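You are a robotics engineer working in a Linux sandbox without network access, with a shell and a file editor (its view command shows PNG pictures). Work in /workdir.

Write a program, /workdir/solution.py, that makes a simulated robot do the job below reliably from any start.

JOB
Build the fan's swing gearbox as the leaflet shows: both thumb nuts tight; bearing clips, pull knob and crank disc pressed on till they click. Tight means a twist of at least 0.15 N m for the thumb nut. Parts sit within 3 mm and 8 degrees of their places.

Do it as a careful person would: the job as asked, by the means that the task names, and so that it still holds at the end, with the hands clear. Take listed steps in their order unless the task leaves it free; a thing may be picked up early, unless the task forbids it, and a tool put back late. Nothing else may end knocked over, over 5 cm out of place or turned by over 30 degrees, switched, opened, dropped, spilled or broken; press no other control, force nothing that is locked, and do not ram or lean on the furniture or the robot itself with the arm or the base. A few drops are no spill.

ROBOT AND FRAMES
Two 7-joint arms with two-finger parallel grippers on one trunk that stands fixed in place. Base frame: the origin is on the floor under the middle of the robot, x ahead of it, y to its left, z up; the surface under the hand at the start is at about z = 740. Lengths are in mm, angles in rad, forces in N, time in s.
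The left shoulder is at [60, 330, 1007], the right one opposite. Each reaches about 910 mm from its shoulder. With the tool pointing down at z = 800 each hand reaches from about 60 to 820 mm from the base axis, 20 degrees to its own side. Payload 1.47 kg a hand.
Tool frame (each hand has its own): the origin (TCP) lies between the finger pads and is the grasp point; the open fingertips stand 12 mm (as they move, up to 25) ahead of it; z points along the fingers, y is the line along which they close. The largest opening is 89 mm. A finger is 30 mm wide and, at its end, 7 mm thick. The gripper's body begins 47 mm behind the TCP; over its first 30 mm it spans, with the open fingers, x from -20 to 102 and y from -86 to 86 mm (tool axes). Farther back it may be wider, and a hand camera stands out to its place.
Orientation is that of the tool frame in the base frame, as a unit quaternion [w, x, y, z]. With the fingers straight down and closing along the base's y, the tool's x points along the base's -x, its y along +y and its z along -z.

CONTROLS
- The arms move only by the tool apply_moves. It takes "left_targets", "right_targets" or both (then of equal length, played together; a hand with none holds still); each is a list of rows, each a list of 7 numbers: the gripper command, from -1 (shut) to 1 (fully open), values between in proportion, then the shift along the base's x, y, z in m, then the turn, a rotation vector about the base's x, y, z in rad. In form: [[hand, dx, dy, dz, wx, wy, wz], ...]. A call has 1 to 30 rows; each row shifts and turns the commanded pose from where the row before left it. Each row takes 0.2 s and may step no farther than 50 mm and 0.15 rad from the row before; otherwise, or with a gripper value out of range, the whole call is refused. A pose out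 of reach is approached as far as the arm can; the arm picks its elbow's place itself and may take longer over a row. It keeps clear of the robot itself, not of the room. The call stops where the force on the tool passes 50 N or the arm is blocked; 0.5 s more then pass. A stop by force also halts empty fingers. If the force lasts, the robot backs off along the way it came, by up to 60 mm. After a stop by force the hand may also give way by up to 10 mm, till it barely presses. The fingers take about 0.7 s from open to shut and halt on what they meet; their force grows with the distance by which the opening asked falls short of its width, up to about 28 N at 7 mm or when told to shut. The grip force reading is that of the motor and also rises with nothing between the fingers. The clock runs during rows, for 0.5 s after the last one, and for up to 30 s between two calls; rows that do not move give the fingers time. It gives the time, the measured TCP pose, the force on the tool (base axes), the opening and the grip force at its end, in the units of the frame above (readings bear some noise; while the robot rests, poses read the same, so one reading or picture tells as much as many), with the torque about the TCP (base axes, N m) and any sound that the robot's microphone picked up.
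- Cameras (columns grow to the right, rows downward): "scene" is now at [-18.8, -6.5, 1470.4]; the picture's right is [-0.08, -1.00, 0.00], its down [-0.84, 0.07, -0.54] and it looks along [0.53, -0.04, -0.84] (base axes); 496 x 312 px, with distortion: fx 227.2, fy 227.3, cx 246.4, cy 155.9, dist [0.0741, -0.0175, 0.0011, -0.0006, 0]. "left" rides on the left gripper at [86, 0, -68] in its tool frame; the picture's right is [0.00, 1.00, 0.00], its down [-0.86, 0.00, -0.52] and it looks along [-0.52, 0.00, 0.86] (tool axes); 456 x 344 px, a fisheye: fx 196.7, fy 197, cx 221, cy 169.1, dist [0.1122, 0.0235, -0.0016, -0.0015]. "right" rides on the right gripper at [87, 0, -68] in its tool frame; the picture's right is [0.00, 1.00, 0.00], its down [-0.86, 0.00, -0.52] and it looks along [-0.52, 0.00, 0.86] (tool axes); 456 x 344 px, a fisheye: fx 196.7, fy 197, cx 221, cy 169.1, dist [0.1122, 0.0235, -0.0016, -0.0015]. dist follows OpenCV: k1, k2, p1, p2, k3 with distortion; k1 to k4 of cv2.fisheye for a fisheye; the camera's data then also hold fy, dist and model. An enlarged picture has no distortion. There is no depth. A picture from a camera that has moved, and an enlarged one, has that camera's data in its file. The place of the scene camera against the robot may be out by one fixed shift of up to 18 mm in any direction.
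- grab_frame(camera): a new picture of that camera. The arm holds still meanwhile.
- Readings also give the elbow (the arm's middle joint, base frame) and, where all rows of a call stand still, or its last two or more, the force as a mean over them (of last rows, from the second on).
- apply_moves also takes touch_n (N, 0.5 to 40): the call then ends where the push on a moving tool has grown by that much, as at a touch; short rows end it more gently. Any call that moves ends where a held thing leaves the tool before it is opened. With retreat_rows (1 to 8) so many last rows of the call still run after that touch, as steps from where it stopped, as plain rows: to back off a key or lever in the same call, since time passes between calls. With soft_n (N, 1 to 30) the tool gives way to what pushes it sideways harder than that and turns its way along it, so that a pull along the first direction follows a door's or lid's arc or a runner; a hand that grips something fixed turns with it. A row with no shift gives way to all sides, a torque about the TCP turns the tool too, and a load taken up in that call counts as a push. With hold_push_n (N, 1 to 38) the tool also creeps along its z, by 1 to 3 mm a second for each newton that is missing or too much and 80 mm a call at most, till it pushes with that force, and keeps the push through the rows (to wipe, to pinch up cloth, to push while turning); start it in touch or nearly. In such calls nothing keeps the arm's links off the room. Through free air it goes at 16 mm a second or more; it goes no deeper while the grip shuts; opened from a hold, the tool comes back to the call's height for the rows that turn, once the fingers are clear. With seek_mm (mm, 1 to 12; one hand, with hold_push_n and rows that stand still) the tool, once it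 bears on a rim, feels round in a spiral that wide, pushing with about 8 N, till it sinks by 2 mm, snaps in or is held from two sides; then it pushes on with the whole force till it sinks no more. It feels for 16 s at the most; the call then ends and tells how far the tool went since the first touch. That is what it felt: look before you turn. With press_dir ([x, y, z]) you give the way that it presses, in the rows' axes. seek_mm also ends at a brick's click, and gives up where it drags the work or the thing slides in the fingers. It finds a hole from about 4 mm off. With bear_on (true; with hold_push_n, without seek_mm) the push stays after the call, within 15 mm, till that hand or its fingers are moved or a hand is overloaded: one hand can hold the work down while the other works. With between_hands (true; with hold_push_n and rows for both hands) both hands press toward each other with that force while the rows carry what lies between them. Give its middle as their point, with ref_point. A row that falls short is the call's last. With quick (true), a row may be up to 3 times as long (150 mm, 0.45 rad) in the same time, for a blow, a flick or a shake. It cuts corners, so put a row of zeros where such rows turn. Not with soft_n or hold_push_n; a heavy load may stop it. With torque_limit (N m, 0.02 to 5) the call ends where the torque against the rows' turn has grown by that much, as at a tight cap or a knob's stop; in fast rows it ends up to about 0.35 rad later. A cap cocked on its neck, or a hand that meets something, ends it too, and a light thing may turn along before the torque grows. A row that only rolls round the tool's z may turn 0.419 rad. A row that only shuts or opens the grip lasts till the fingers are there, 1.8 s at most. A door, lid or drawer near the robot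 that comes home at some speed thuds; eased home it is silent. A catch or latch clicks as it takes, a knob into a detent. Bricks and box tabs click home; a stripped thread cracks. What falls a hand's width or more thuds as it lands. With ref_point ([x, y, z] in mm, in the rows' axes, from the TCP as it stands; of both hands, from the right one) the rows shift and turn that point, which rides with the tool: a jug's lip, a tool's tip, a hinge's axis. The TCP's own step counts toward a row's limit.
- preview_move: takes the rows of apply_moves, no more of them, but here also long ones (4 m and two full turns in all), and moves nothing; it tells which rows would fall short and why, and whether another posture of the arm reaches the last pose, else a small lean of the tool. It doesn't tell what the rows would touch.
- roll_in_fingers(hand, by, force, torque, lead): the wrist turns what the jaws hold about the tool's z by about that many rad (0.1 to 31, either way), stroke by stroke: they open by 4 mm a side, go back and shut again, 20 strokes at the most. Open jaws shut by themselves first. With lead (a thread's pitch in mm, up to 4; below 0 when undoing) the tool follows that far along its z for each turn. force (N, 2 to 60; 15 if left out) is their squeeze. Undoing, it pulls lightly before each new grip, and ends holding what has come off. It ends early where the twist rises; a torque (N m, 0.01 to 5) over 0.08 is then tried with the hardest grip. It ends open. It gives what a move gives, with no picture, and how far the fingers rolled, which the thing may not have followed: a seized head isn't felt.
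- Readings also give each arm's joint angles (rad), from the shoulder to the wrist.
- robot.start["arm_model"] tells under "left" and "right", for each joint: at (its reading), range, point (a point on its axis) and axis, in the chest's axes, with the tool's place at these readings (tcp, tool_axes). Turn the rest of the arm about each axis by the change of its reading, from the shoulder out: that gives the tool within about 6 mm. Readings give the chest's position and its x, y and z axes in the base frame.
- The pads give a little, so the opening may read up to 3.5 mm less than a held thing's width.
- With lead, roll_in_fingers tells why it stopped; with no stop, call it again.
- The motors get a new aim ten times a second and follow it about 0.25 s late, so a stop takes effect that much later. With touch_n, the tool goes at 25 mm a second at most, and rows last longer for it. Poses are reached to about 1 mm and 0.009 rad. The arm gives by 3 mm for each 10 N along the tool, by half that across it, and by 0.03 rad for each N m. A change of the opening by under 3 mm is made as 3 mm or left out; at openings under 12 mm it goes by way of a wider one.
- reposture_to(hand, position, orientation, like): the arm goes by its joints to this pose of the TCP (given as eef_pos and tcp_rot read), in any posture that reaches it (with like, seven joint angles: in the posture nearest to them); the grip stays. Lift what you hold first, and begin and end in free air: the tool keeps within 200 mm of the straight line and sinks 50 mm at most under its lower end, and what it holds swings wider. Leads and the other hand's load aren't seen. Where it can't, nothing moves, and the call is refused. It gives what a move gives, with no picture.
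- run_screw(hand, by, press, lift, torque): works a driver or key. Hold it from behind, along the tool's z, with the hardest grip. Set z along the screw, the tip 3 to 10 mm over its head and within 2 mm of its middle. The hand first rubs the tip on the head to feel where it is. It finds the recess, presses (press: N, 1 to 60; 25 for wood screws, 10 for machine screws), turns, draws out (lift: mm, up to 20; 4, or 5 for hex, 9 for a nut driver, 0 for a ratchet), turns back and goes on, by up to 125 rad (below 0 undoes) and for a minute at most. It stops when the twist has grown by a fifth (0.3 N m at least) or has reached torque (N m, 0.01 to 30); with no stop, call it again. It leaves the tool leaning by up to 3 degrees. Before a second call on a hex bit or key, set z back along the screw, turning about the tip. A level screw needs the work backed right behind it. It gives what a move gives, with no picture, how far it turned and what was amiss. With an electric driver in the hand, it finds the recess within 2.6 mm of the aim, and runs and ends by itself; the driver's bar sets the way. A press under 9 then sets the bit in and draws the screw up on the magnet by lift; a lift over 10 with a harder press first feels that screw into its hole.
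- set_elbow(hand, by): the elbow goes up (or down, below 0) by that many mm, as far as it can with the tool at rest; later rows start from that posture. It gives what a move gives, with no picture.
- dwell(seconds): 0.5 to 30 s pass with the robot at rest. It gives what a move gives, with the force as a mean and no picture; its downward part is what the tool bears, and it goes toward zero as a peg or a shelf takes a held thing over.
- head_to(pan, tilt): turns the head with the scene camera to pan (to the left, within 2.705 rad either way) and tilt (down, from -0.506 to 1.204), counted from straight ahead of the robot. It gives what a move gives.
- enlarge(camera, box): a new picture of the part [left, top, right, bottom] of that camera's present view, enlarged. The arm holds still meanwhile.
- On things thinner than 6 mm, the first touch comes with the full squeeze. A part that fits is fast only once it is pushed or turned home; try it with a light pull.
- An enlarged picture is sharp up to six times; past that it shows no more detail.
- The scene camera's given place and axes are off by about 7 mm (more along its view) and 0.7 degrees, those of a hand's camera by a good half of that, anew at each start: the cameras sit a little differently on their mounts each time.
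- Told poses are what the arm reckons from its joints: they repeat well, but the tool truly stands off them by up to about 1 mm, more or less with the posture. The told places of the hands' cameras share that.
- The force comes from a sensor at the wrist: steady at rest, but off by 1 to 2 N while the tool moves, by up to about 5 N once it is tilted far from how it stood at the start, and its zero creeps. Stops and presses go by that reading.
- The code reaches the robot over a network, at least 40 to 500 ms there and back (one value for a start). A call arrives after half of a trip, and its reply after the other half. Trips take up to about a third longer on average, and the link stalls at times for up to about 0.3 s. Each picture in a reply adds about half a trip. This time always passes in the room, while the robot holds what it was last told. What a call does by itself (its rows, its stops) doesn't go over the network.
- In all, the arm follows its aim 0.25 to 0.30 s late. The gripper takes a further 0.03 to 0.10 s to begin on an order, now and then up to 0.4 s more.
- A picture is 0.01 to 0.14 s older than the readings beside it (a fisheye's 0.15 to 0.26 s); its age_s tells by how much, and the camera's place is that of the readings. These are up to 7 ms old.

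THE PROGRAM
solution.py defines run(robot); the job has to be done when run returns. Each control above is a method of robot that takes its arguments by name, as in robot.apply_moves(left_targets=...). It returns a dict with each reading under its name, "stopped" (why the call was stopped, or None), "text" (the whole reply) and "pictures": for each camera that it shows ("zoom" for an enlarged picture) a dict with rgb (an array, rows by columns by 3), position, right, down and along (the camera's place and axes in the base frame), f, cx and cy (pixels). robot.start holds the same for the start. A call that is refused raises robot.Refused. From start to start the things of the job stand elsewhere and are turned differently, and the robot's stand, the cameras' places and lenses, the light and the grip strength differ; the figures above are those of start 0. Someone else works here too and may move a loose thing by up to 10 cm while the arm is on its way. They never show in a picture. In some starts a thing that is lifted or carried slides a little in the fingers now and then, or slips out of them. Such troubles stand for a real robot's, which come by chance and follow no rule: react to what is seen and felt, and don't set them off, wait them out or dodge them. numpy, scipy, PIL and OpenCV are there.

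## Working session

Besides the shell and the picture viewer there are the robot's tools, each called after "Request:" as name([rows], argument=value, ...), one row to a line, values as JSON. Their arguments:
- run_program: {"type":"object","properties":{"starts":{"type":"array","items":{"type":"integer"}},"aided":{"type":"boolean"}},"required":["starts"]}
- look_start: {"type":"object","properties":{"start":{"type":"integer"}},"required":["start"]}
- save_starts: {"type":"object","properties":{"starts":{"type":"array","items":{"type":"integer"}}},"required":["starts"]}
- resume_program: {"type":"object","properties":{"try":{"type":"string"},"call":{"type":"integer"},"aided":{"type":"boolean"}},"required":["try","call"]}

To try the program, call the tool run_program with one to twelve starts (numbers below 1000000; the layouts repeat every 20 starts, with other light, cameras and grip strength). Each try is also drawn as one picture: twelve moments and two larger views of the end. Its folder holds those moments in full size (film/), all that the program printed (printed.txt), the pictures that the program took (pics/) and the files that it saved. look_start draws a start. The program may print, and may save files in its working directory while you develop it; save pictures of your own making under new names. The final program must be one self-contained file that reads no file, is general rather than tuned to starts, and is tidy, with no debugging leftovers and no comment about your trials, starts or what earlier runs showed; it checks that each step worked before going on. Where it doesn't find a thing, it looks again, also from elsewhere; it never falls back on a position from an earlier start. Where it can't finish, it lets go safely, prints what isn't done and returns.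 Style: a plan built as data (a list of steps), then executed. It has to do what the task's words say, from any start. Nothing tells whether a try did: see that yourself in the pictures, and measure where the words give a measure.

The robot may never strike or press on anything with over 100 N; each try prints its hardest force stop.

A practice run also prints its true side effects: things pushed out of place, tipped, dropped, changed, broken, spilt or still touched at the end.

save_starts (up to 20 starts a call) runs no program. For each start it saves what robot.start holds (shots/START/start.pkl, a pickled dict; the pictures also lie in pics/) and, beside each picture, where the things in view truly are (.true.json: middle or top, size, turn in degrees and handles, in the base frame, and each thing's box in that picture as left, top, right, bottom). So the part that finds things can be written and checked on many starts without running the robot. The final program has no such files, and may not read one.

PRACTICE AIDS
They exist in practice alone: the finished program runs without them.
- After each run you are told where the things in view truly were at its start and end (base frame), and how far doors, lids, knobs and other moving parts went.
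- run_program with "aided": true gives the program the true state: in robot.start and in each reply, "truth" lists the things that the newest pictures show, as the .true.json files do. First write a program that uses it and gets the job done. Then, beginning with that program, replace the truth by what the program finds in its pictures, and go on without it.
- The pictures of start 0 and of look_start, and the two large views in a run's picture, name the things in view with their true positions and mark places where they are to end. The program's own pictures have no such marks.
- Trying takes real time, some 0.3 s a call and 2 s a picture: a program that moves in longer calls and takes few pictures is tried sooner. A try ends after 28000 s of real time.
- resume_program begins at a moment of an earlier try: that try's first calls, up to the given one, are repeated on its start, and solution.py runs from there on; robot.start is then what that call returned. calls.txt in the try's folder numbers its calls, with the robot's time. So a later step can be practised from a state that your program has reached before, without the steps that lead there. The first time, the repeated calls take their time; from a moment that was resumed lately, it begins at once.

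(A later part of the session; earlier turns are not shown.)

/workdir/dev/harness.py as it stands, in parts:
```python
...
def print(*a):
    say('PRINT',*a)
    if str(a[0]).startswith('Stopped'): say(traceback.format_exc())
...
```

View /workdir/runs/050_start443/film.png

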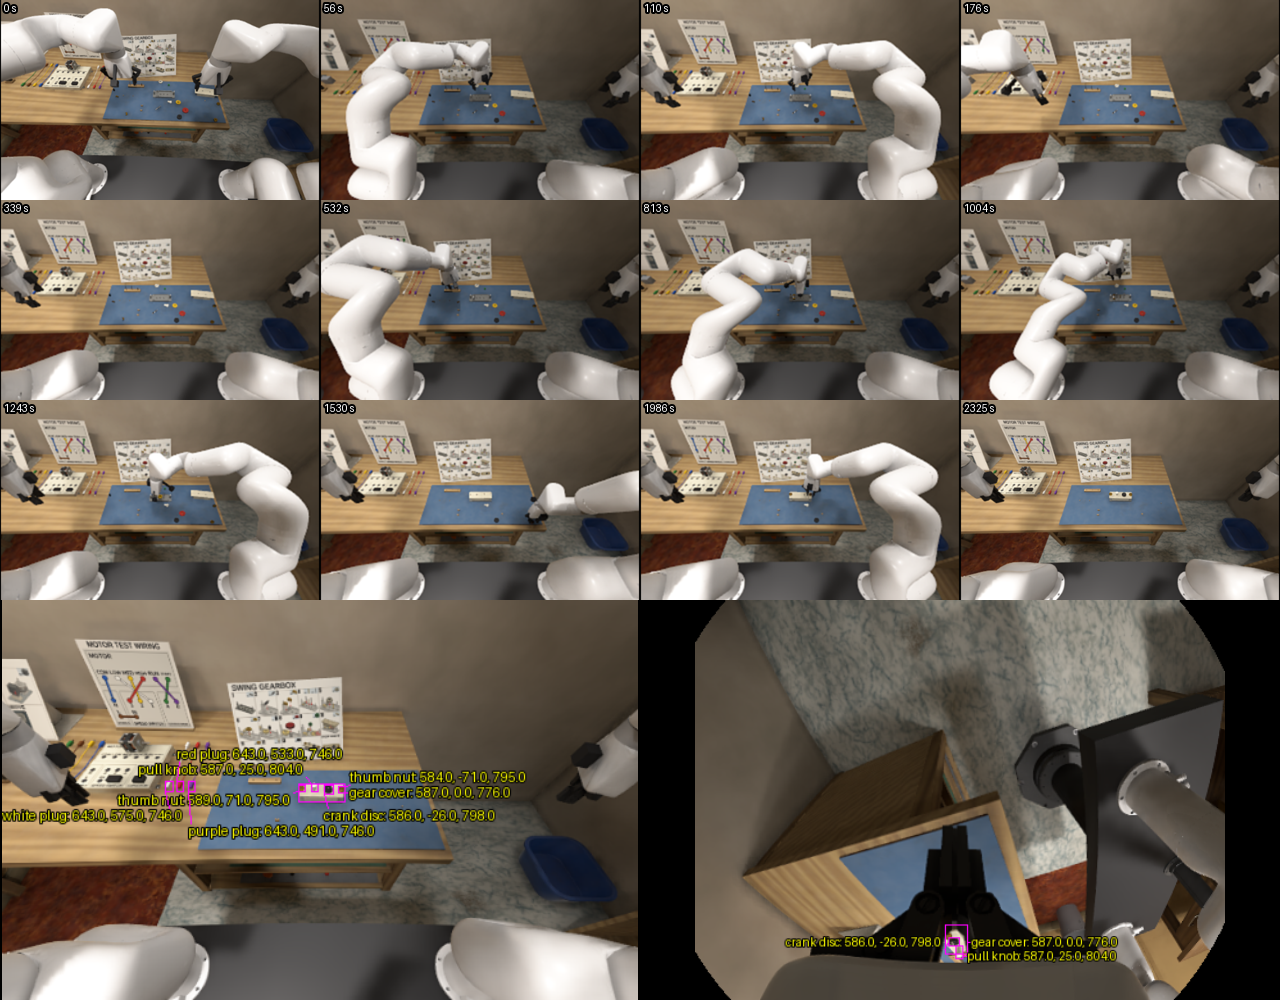

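```bash
cd /workdir && cat > dev/inside.py <<'E'
import sys,glob,cv2,numpy as np,re
tiles=[]
for d in sorted(glob.glob('/workdir/runs/%s_start*'%sys.argv[1])):
    fs=sorted(glob.glob(d+'/pics/*_zoom.png'),key=lambda f:int(re.findall(r'(\d+)_zoom',f)[0]))
    best=None
    for f in fs[len(fs)//2:]:
        im=cv2.imread(f); h=cv2.cvtColor(im,cv2.COLOR_BGR2HSV); H,S,V=[h[...,i].astype(int) for i in range(3)]
        g=((H>45)&(H<85)&(S>70)&(V>40)); r=(((H<8)|(H>170))&(S>110)&(V>50)).mean(); y=((H>18)&(H<35)&(S>110)).mean()
        c=g[170:290,170:290].mean()
        if c>0.12 and r>0.01 and y>0.01: best=f
    im=cv2.resize(cv2.imread(best),(380,380),interpolation=cv2.INTER_AREA) if best else np.zeros((380,380,3),np.uint8)
    cv2.putText(im,d[-3:]+' '+(best or '').split('/')[-1],(4,16),0,.55,(0,255,255),2); tiles.append(im)
while len(tiles)%4: tiles.append(0*tiles[0])
cv2.imwrite('/workdir/pics/inside_%s.png'%sys.argv[1],np.vstack([np.hstack(tiles[i:i+4]) for i in range(0,len(tiles),4)]))
E
python3 dev/inside.py 050
```

```text
(no output)
```

View /workdir/pics/inside_050.png

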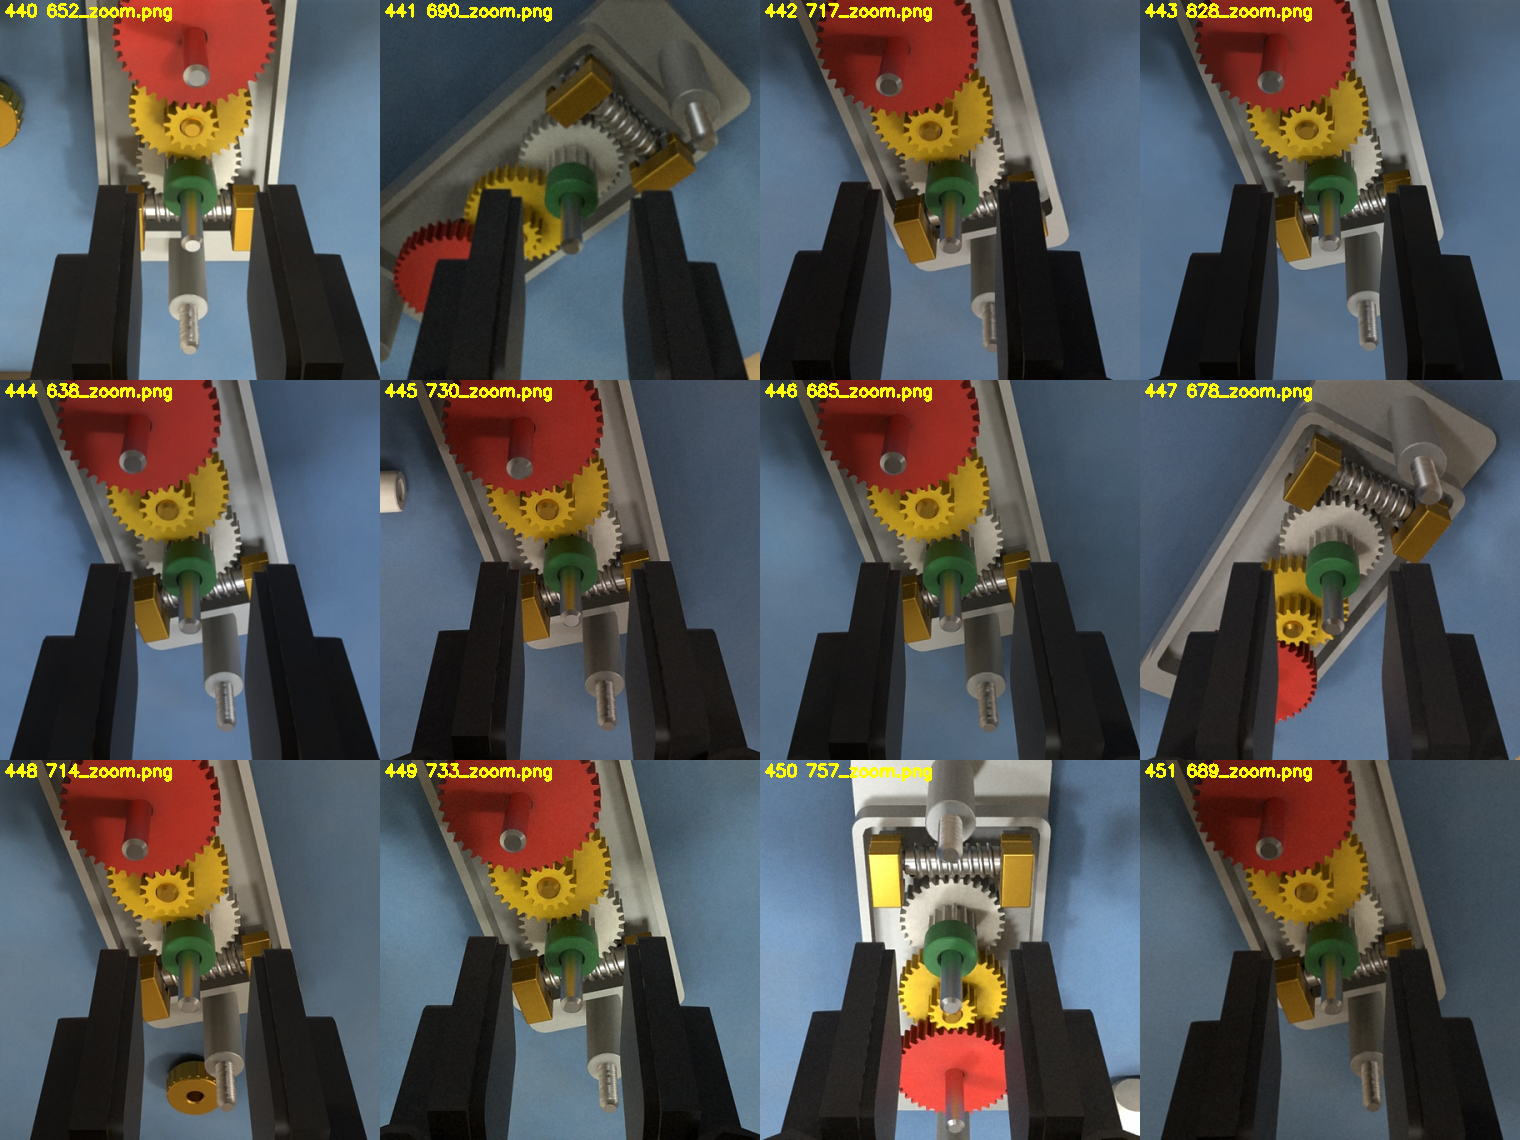

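```bash
cd /workdir && cat src/a_base.py | sed -n 1,30p; cat src/f_hand.py src/h_plan.py
```

```text
"""Builds the fan's swing gearbox as its leaflet shows.

The job is the list PLAN at the end of this file. For each step the part is found with the
hand cameras, stood upright if need be, gripped, measured in the fingers, put in its seat by
touch, and checked. Lengths are in mm, forces in N, angles in rad; poses are 4 x 4 matrices.
"""
import copy
import itertools
from contextlib import contextmanager
from dataclasses import dataclass, replace
from functools import cached_property, lru_cache

import cv2
import numpy as np
from scipy.optimize import least_squares
from scipy.spatial.transform import Rotation

DEG = np.pi / 180
X, Y, Z = np.eye(3)


class Setback(Exception):
    """One attempt at a step went wrong; the step may be tried again."""


class CannotFinish(Exception):
    """The job cannot go on."""


# ---------------------------------------------------------------- geometry
# ---------------------------------------------------------------- cameras and hands

class Camera:
    """One of the robot's cameras, with what has been learned about its mounting and its colour cast."""

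    def __init__(self, robot, name):
        self.robot = robot
        self.name = name
        self.lens = robot.start["pictures"][name]
        self.correction = np.eye(4)
        self.gains = np.ones(3)

    def look(self, pose, point, size, screens=()):
        """An enlarged view, size mm wide, of a point; pose is the camera's as the robot tells it."""
        lens = self.lens
        matrix = np.array([[lens["f"], 0, lens["cx"]], [0, lens["fy"], lens["cy"]], [0, 0, 1]])
        rim = carry(inverse(pose @ self.correction), point) + size / 2 * np.array([-X, -Y, X, Y])
        project = cv2.fisheye.projectPoints if lens["model"] == "fisheye" else cv2.projectPoints
        pixels = project(rim[None], 0 * X, 0 * X, matrix, np.array(lens["dist"], float))[0].reshape(4, 2)
        limits = np.array(lens["rgb"].shape[1::-1])
        first = np.clip(pixels.min(0), 0, limits - 30)
        box = np.r_[first, np.clip(pixels.max(0), first + 30, limits)].tolist()
        picture = self.robot.enlarge(camera=self.name, box=box)["pictures"]["zoom"]
        return View(picture, self.correction, self.gains, screens)

    def balance(self, view):
        """Takes out the colour cast, by the board's blue in a view."""
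        blue = view.rgb[(view.rgb[..., 2] > 1.15 * view.rgb[..., 0]) & (view.rgb[..., 1] > 50)]
        if len(blue) > 2000:
            self.gains = self.gains * BOARD_BLUE / np.median(blue / blue[:, 1:2], 0)


def line(start, end, stride, sweep=None):
    """Poses from start (left out) to end, in a straight line; sweep is the turn about the vertical."""
    if sweep is None:
        sweep = wrap(yaw_of(end) - yaw_of(start))
    lean = rotvec(inverse(start) @ turn(-Z * sweep) @ end)
    way = end[:3, 3] - start[:3, 3]
    count = 1 + int(max(norm(way) / stride, (abs(sweep) + norm(lean)) / 0.145))
    return [with_point_at(turn(Z * sweep * s) @ start @ turn(lean * s), 0 * X, start[:3, 3] + way * s)
            for s in np.arange(1, count + 1) / count]


def gap_between(a, b):
    """How far apart two tool poses are, a turn counted as the way of a point 50 mm off."""
    return max(norm(a[:3, 3] - b[:3, 3]), 50 * norm(rotvec(inverse(a) @ b)))


class Hand:
    """Moves one hand and keeps its latest readings. load is what it holds, in the tool's frame."""

    def __init__(self, robot, side, sounds):
        self.robot = robot
        self.side = side
        self.sense = MIRROR[side][1, 1]
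        self.shoulder = carry(MIRROR[side], SHOULDER)
        self.parking = MIRROR[side] @ shift([380, -560, 1020]) @ attitude(1.2) @ MIRROR[side]
        self.sounds = sounds
        self.note(robot.start)
        self.aim = self.pose
        self.grip = self.opening
        self.load = self.slipped = None
        self.missed = []
        self.camera = Camera(robot, side)
        self.mount = inverse(self.pose) @ camera_pose(self.camera.lens)

    def note(self, reply):
        def reading(name):
            return np.array(reply[f"{self.side}_{name}"], float)
        self.pose = shift(reading("eef_pos")) @ turn(Rotation.from_quat(np.roll(reading("tcp_rot"), -1)).as_rotvec())
        self.opening = float(reading("opening"))
        self.force = reading("ft_force")
        self.torque = reading("ft_torque")
        self.joints = reading("joint angles")
        self.sounds += [row for row in reply["text"].splitlines() if row.startswith("heard")]
        return reply

    def look(self, point, size, screens=()):
        fingers = Thing(Kind("fingers", "black", finger_shape(round(self.opening, 1))), self.pose)
        return self.camera.look(self.pose @ self.mount, point, size, [fingers, *screens])

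    def load_hides(self, points):
        """Whether the load is in the way of the camera's sight of points in the tool's frame."""
        return self.load and self.load.hides(points, self.mount[:3, 3]).any()

    def follow(self, path, **options):
        """Moves through the poses, one row each. Returns why it was stopped, or None."""
        for first in range(0, len(path), 30):
            poses = [self.aim] + path[first:first + 30]
            grip = np.clip(2 * self.grip / FULL_OPENING - 1, -1, 1)
            rows = [np.r_[grip, (b[:3, 3] - a[:3, 3]) / 1000, rotvec(b @ inverse(a))].tolist()
                    for a, b in zip(poses, poses[1:])]
            stopped = self.note(self.robot.apply_moves(**{f"{self.side}_targets": rows}, **options))["stopped"]
            self.aim = self.pose if stopped else poses[-1]
            if self.load and self.opening < self.grip + 1.5:
                self.slipped, self.load = self.load, None
                raise Setback(f"the {self.slipped.kind.name} slipped from the fingers")
            if stopped:
                return stopped
        return None

    def open_to(self, opening):
        if abs(opening - self.grip) > 0.3:
            self.grip = opening
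            self.follow([self.aim] * 2)

    def move(self, path):
        """Moves through free air. True if the tool ends where it should."""
        goal = path[-1]
        for attempt in range(4):
            stopped = self.follow(path + [goal])
            if stopped:
                raise Setback(f"the {self.side} hand was stopped: {stopped}")
            miss = gap_between(self.pose, goal)
            if miss < 0.9 + 0.5 * attempt:
                return True
            if miss > 4:
                self.raise_elbow()
            elif attempt == 0:
                self.follow([goal] * 2)
            self.aim = self.pose
            path = line(self.aim, goal, 20)
        return False

    def raise_elbow(self):
        self.note(self.robot.set_elbow(hand=self.side, by=200))
        self.aim = self.pose

    def straighten(self):
        """Brings an elbow that has drifted aside back up. False if an empty arm's shoulder stays twisted round."""
        goal = self.aim
        if abs(self.joints[2]) > 0.6:
            self.raise_elbow()
            self.move(line(self.aim, goal, 20))
        return self.load or abs(self.joints[2]) < 1.5

    def untangle(self):
        """Unwinds the wrist, takes the hand high up, and there brings the arm into an easy posture by its joints."""
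        easy = with_point_at(self.parking, 0 * X, self.parking[:3, 3] * [1, 0.5, 1] + Z * 40)
        level = upright(self.aim, self.aim[2, 3] + 30) @ turn(-Z * 0.4 * self.sense * self.joints[6])
        for stop in (level, upright(level, easy[2, 3]), with_point_at(level, 0 * X, easy[:3, 3])):
            self.follow(line(self.aim, stop, 30) + [stop])
            self.aim = self.pose
        orientation = np.roll(Rotation.from_matrix(easy[:3, :3]).as_quat(), 1)
        self.note(self.robot.reposture_to(hand=self.side, position=easy[:3, 3].tolist(),
                                          orientation=orientation.tolist(), like=EASY_JOINTS))
        self.aim = self.pose

    def strain(self, pose):
        """How hard a tool pose is for the arm; the more so over or under one that it did not get to."""
        near = [gap_between(shift(Z * (missed[2, 3] - pose[2, 3])) @ pose, missed) < 25 for missed in self.missed]
        return posture(self.side, pose)[0] + 8 * sum(near)

    def feel_to(self, goal, touch=3.0, stride=4.0):
        """Moves slowly in a straight line till it touches something. True if it did."""
        touched = self.follow(line(self.aim, goal, stride), touch_n=touch) is not None
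        if not touched and gap_between(self.pose, goal) > 5:
            self.fall_short(goal)
        return touched

    def spin(self, by, lead):
        """Turns what is between the fingers, stroke by stroke. Returns why it was stopped, or None."""
        stopped = self.note(self.robot.roll_in_fingers(hand=self.side, by=float(by), force=20, lead=lead))["stopped"]
        self.aim, self.grip = self.pose, self.opening
        return stopped

    def wring(self, twist):
        """One slow stroke to the right with the hardest grip; once that gets hard, it goes on in small steps till the
        twist (N m) is borne. The readings jitter, so the third greatest counts as what is borne; it is returned."""
        back = self.sense * self.joints[6] + 0.75
        self.move(line(self.aim, self.aim @ turn(-Z * back), 5, back))
        start, opening, idle, felt = self.aim, self.grip, self.torque[2], [0.0] * 3
        self.open_to(0)
        if self.follow([start @ turn(Z * 0.05 * row) for row in range(30)], torque_limit=twist / 2):
            while sorted(felt)[-3] < twist and len(felt) < 25:
                self.follow([self.aim @ turn(Z * 0.025)] * 3)
                felt.append(self.torque[2] - idle)
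        self.open_to(opening)
        self.follow([with_point_at(self.aim, 0 * X, start[:3, 3])])
        return sorted(felt)[-3]

    def fall_short(self, goal):
        self.aim = self.pose
        self.missed.append(goal)
        raise Setback(f"the {self.side} hand does not get to its goal")

    def sweep_to(self, goal):
        """The turn about the vertical that leads to the goal without winding up the wrist."""
        swing_round = wrap(heading(goal[:3, 3] - self.shoulder) - heading(self.pose[:3, 3] - self.shoulder))
        likely = swing_round + self.sense * (self.joints[6] - posture(self.side, goal)[1])
        return likely + wrap(yaw_of(goal) - yaw_of(self.aim) - likely)


# ---------------------------------------------------------------- choosing grips

COST_LIMIT = 22.0
RELEASE_GAP = 5.0


@dataclass
class Grasp:
    """A way to pick a part up: the part's pose as it is taken to be, and the tool's pose in the part's frame."""
    cost: float = COST_LIMIT
    hand: Hand = None
    part: np.ndarray = None
    hold: np.ndarray = None
    width: float = 0.0
    opening: float = 0.0


@lru_cache(maxsize=None)
def pad_holds(width, zs, half_x, pitch):
    """Tool poses, pitched about the closing line, whose pads bear on a patch of a part, and how poorly they do."""
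    patch = np.array(list(itertools.product(np.linspace(-half_x, half_x, 9), [0], np.linspace(*zs, 15))))
    tool = shift(patch.mean(0)) @ attitude(0, pitch)
    tips = grid((12, 0, 14), 1) * [1.5, 0, 1]
    x, _, z = np.moveaxis(carry(inverse(tool), patch) - tips[:, None], -1, 0)
    inside = 4.9 - corner_distance(np.abs(x) - 10.9, z + 4.9)
    weights = ramp(inside, 0, 1.5) + 1e-9
    weights /= weights.sum(1, keepdims=True)
    length = np.sqrt(12 * np.abs(weights @ np.square(patch).sum(1) - np.square(weights @ patch).sum(1)))
    depth = inside.max(1)
    firm = (depth > 1.5) & (length > 2.2)
    holds = np.array([tool @ shift(tip - Z * tip_reach(width)) for tip in tips[firm]])
    return holds, 5 / length[firm] + 4 / depth[firm] + np.square(tips[firm] / [20, 1, 30]).sum(1)


@lru_cache(maxsize=None)
def working_balls(width, opening):
    """The room that the hand needs to shut from an opening to a width."""
    shut, wide = hand_balls(width), hand_balls(opening)
    return np.r_[shut[shut[:, 3] == 0], wide + np.outer(wide[:, 3] > 0, [0, 0, 0, 3])]


def leaning_cost(tools):
    tilt, roll = tilt_of(tools) / DEG, np.arcsin(np.minimum(np.abs(tools[..., 2, 1]), 1)) / DEG
    return np.where((tilt > -33) & (tilt < 62) & (roll < 47), (tilt / 45) ** 2 + (roll / 12) ** 2, np.inf)


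def rate_holds(bench, hand, targets, holds, costs, balls, limit, slack, without=None):
    """For each hold, its cost with the part at the best of the targets, and that target's pose.

    targets is a pair of poses and their own costs.
    Holds that cost over the limit, or slack more than the best, get inf.
    """
    poses, rough = targets[0], targets[1] + leaning_cost(targets[0] @ holds[0])
    best, chosen = np.full(len(holds), np.inf), np.zeros(len(holds), int)
    for index in np.argsort(rough):
        bar = np.minimum(best, min(limit, best.min() + slack)) - 0.05
        if (costs + rough[index] >= bar).all():
            break
        total = costs + rough[index] + 0.6 * hand.strain(poses[index] @ holds[costs.argmin()])
        hopeful = np.flatnonzero(total < bar)
        gaps = bench.clearance(balls, poses[index] @ holds[hopeful], without)
        total = total[hopeful] + 2 / np.maximum(gaps, 1e-3) - 0.5
        better = (total < bar[hopeful]) & (gaps > 0.3)
        best[hopeful[better]], chosen[hopeful[better]] = total[better], index
    return best, poses[chosen]


def choose_grasp(bench, hands, thing, goals, failed, limit=COST_LIMIT):
    """The best way to pick a thing up so that it can be put at one of the goals; failed lists tool poses to shun."""
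    starts = thing.kind.equivalents(thing.pose)
    families = []
    for grip, pitch in itertools.product(thing.kind.grips, np.arange(-180, 180, 7.5) * DEG):
        holds, costs = pad_holds(grip.width, grip.zs, grip.half_x, pitch)
        hold = grip.frame @ holds[costs.argmin()]
        shunned = np.array([sum(2.5 * (gap_between(tool, other) < 20) for other in failed) for tool in starts @ hold])
        bound = costs.min() + leaning_cost(starts @ hold).min() + (goals[1] + leaning_cost(goals[0] @ hold)).min()
        families += [(bound + extra, grip, grip.width + gap, holds, costs + extra, shunned)
                     for gap, extra in ((14, 0), (7, 1))]
    best = Grasp(limit)
    for bound, grip, opening, holds, costs, shunned in sorted(families, key=lambda family: family[0]):
        holds = grip.frame @ holds
        for hand in hands if bound < best.cost - 0.6 else ():
            picked, parts = rate_holds(bench, hand, (starts, shunned), holds, costs,
                                       working_balls(grip.width, opening), best.cost, 5, thing)
            placed, _ = rate_holds(bench, hand, goals, holds, picked,
                                   working_balls(grip.width, grip.width + RELEASE_GAP), best.cost, 0, thing)
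            index = placed.argmin()
            if placed[index] < best.cost:
                best = Grasp(placed[index], hand, parts[index], holds[index], grip.width, opening)
    return best


def push_stroke(bench, thing, tool, way):
    """Poses in line with a tool pose by which the shut fingers meet a part squarely and touch nothing else."""
    balls = hand_balls(0)
    stroke = np.array([shift(way * step) @ tool for step in range(-50, 30, 2)])
    gaps = thing.distance(np.array([carry(pose, balls[balls[:, 3] == 0, :3]) for pose in stroke]), 4).min(1)
    start = np.argmax(gaps < 1.2) - 1
    if start < 0 or gaps[start] - gaps[start + 1] < 1.3:
        return []
    stroke = stroke[start:start + 10]
    return stroke[np.cumprod(bench.clearance(balls, stroke, thing) > 0.5) > 0]


def choose_push(bench, hands, thing):
    """A hand, and the ends of the level stroke by which it can push a part most freely."""
    points, balls = thing.points, hand_balls(0)
    best = (0, None)
    for way in SPINS[::2, :3, 0]:
        ahead = points + 2 * Z + np.outer([4, 8, 12], way)[:, None]
        room = np.exp(-20 * sum((other.distance(ahead, 1) < 0).mean() for other in bench.standing(thing)))
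        half = np.cross(Z, way) * np.ptp(points @ np.cross(Z, way)) / 2
        for spin, tilt in itertools.product(SPINS, (0, 35 * DEG)):
            tool = spin @ attitude(0, tilt)
            tool = with_point_at(tool, balls[(balls[:, :3] @ tool[2, :3]).argmin(), :3] * [1, 0, 1], thing.middle)
            ease, hand = highest_scoring((room * (1 - hand.strain(tool) / 6), hand) for hand in hands)
            for aside, up in itertools.product((0, -0.7, 0.7), (0, 0.2 * np.ptp(points[:, 2]))):
                if 7 * ease > best[0]:
                    stroke = push_stroke(bench, thing, shift(aside * half + Z * up) @ tool, way)
                    best = highest_scoring([best, ((len(stroke) - 3) * ease, (hand, stroke))])
    if not best[1]:
        raise Setback(f"the fingers do not get at the {thing.kind.name}")
    hand, stroke = best[1]
    return hand, stroke[0], stroke[-1]


def choose_goal(bench, hand, goals):
    """The goal that a hand gets its load to most easily; it may have to let go a little above it."""
    balls = working_balls(round(hand.opening), round(hand.opening) + RELEASE_GAP)
    for lift in (0, 1.5, 3, 6, 10):
        cost, poses = rate_holds(bench, hand, (shift(Z * lift) @ goals[0], goals[1]),
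                                 inverse(hand.load.pose)[None], np.zeros(1), balls, COST_LIMIT, 0)
        if cost[0] < COST_LIMIT:
            return shift(-Z * lift) @ poses[0]
    raise Setback(f"the {hand.load.kind.name} cannot be put there as it is held")


def resting_goals(bench, kind, place):
    """Poses on free spots of the board from which a part settles upright or, at a cost, on its side or head."""
    poses, costs = [], []
    for spot, up in itertools.product(bench.free_spots(place, kind.shape.reach + 60), kind.ups):
        thing = Thing(kind, turn(Y * np.pi) if up[2] < 0 else swing(up, Z)).set_at(0 * X)
        feet = thing.points[thing.points[:, 2] < 0.3]
        tipping = [(np.cross(Z, way), np.arctan2((feet @ way).max(), thing.middle[2])) for way in (X, -X, Y, -Y)]
        unsteady = max(angle for _, angle in tipping) < 15 * DEG
        leans = [(0, thing)] + [(2 * share, thing.turned(turn(axis * angle * share)).set_at(0 * X))
                                for axis, angle in tipping if angle > 15 * DEG for share in (0.25, 0.5)]
        for there in shift(spot) @ SPINS:
            onward = 15 * unsteady if up is Z else 8 - 4 * up[2] + min(3, strain_to_right(kind, there @ thing.pose))
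            poses += [there @ leaning.pose for _, leaning in leans]
            costs += [onward + cost for cost, _ in leans]
    ends = kind.symmetries if kind.round_about is not Z else kind.symmetries[::1 + kind.same_inverted]
    return np.concatenate([np.array(poses) @ end for end in ends]), np.tile(costs, len(ends))


def strain_to_right(kind, pose):
    """How hard it is for either arm to take a lying part so that it can stand it up."""
    tools = [pose @ same @ grip.frame @ attitude(0, 67 * DEG)
             for same in kind.symmetries for grip in kind.grips if grip.frame[2, 2] > 0.9]
    return min([posture(side, tool)[0] for tool in tools if leaning_cost(tool) < 1 for side in MIRROR], default=np.inf)
```

```bash
cd /workdir && cat > dev/zooms.py <<'E'
import sys,glob,cv2,numpy as np,re
d,a,b,cols,size=sys.argv[1],int(sys.argv[2]),int(sys.argv[3]),int(sys.argv[4]),int(sys.argv[5])
n=lambda f:int(re.findall(r'(\d+)_zoom',f)[0])
T=dict((int(l.split()[0]),l.split()[1]) for l in open('/workdir/runs/%s/calls.txt'%d) if l.split()[0].isdigit())
tiles=[]
for f in sorted(glob.glob('/workdir/runs/%s/pics/*_zoom.png'%d),key=n):
    if a<=n(f)<=b:
        im=cv2.resize(cv2.imread(f),(size,size),interpolation=cv2.INTER_AREA); cv2.putText(im,'%d %s'%(n(f),T.get(n(f),'')),(4,16),0,.5,(0,255,255),2); tiles.append(im)
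while len(tiles)%cols: tiles.append(0*tiles[0])
cv2.imwrite('/workdir/pics/m.png',np.vstack([np.hstack(tiles[i:i+cols]) for i in range(0,len(tiles),cols)])); print(len(tiles))
E
python3 dev/zooms.py 050_start445 735 880 6 250
```

```text
18
```

View /workdir/pics/m.png

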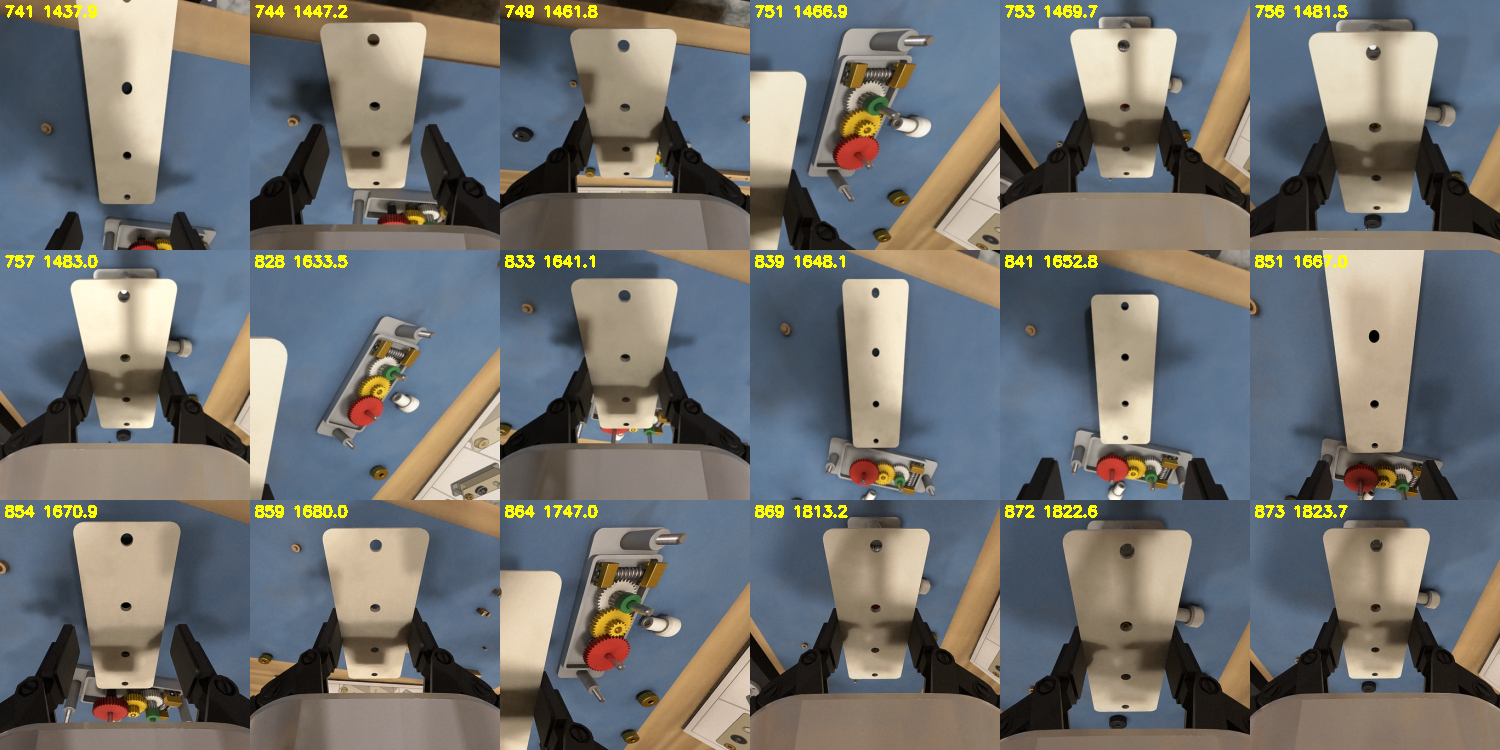

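```bash
cd /workdir && cmp solution.py bak/solution_050.py
```

```text
(no output)
```

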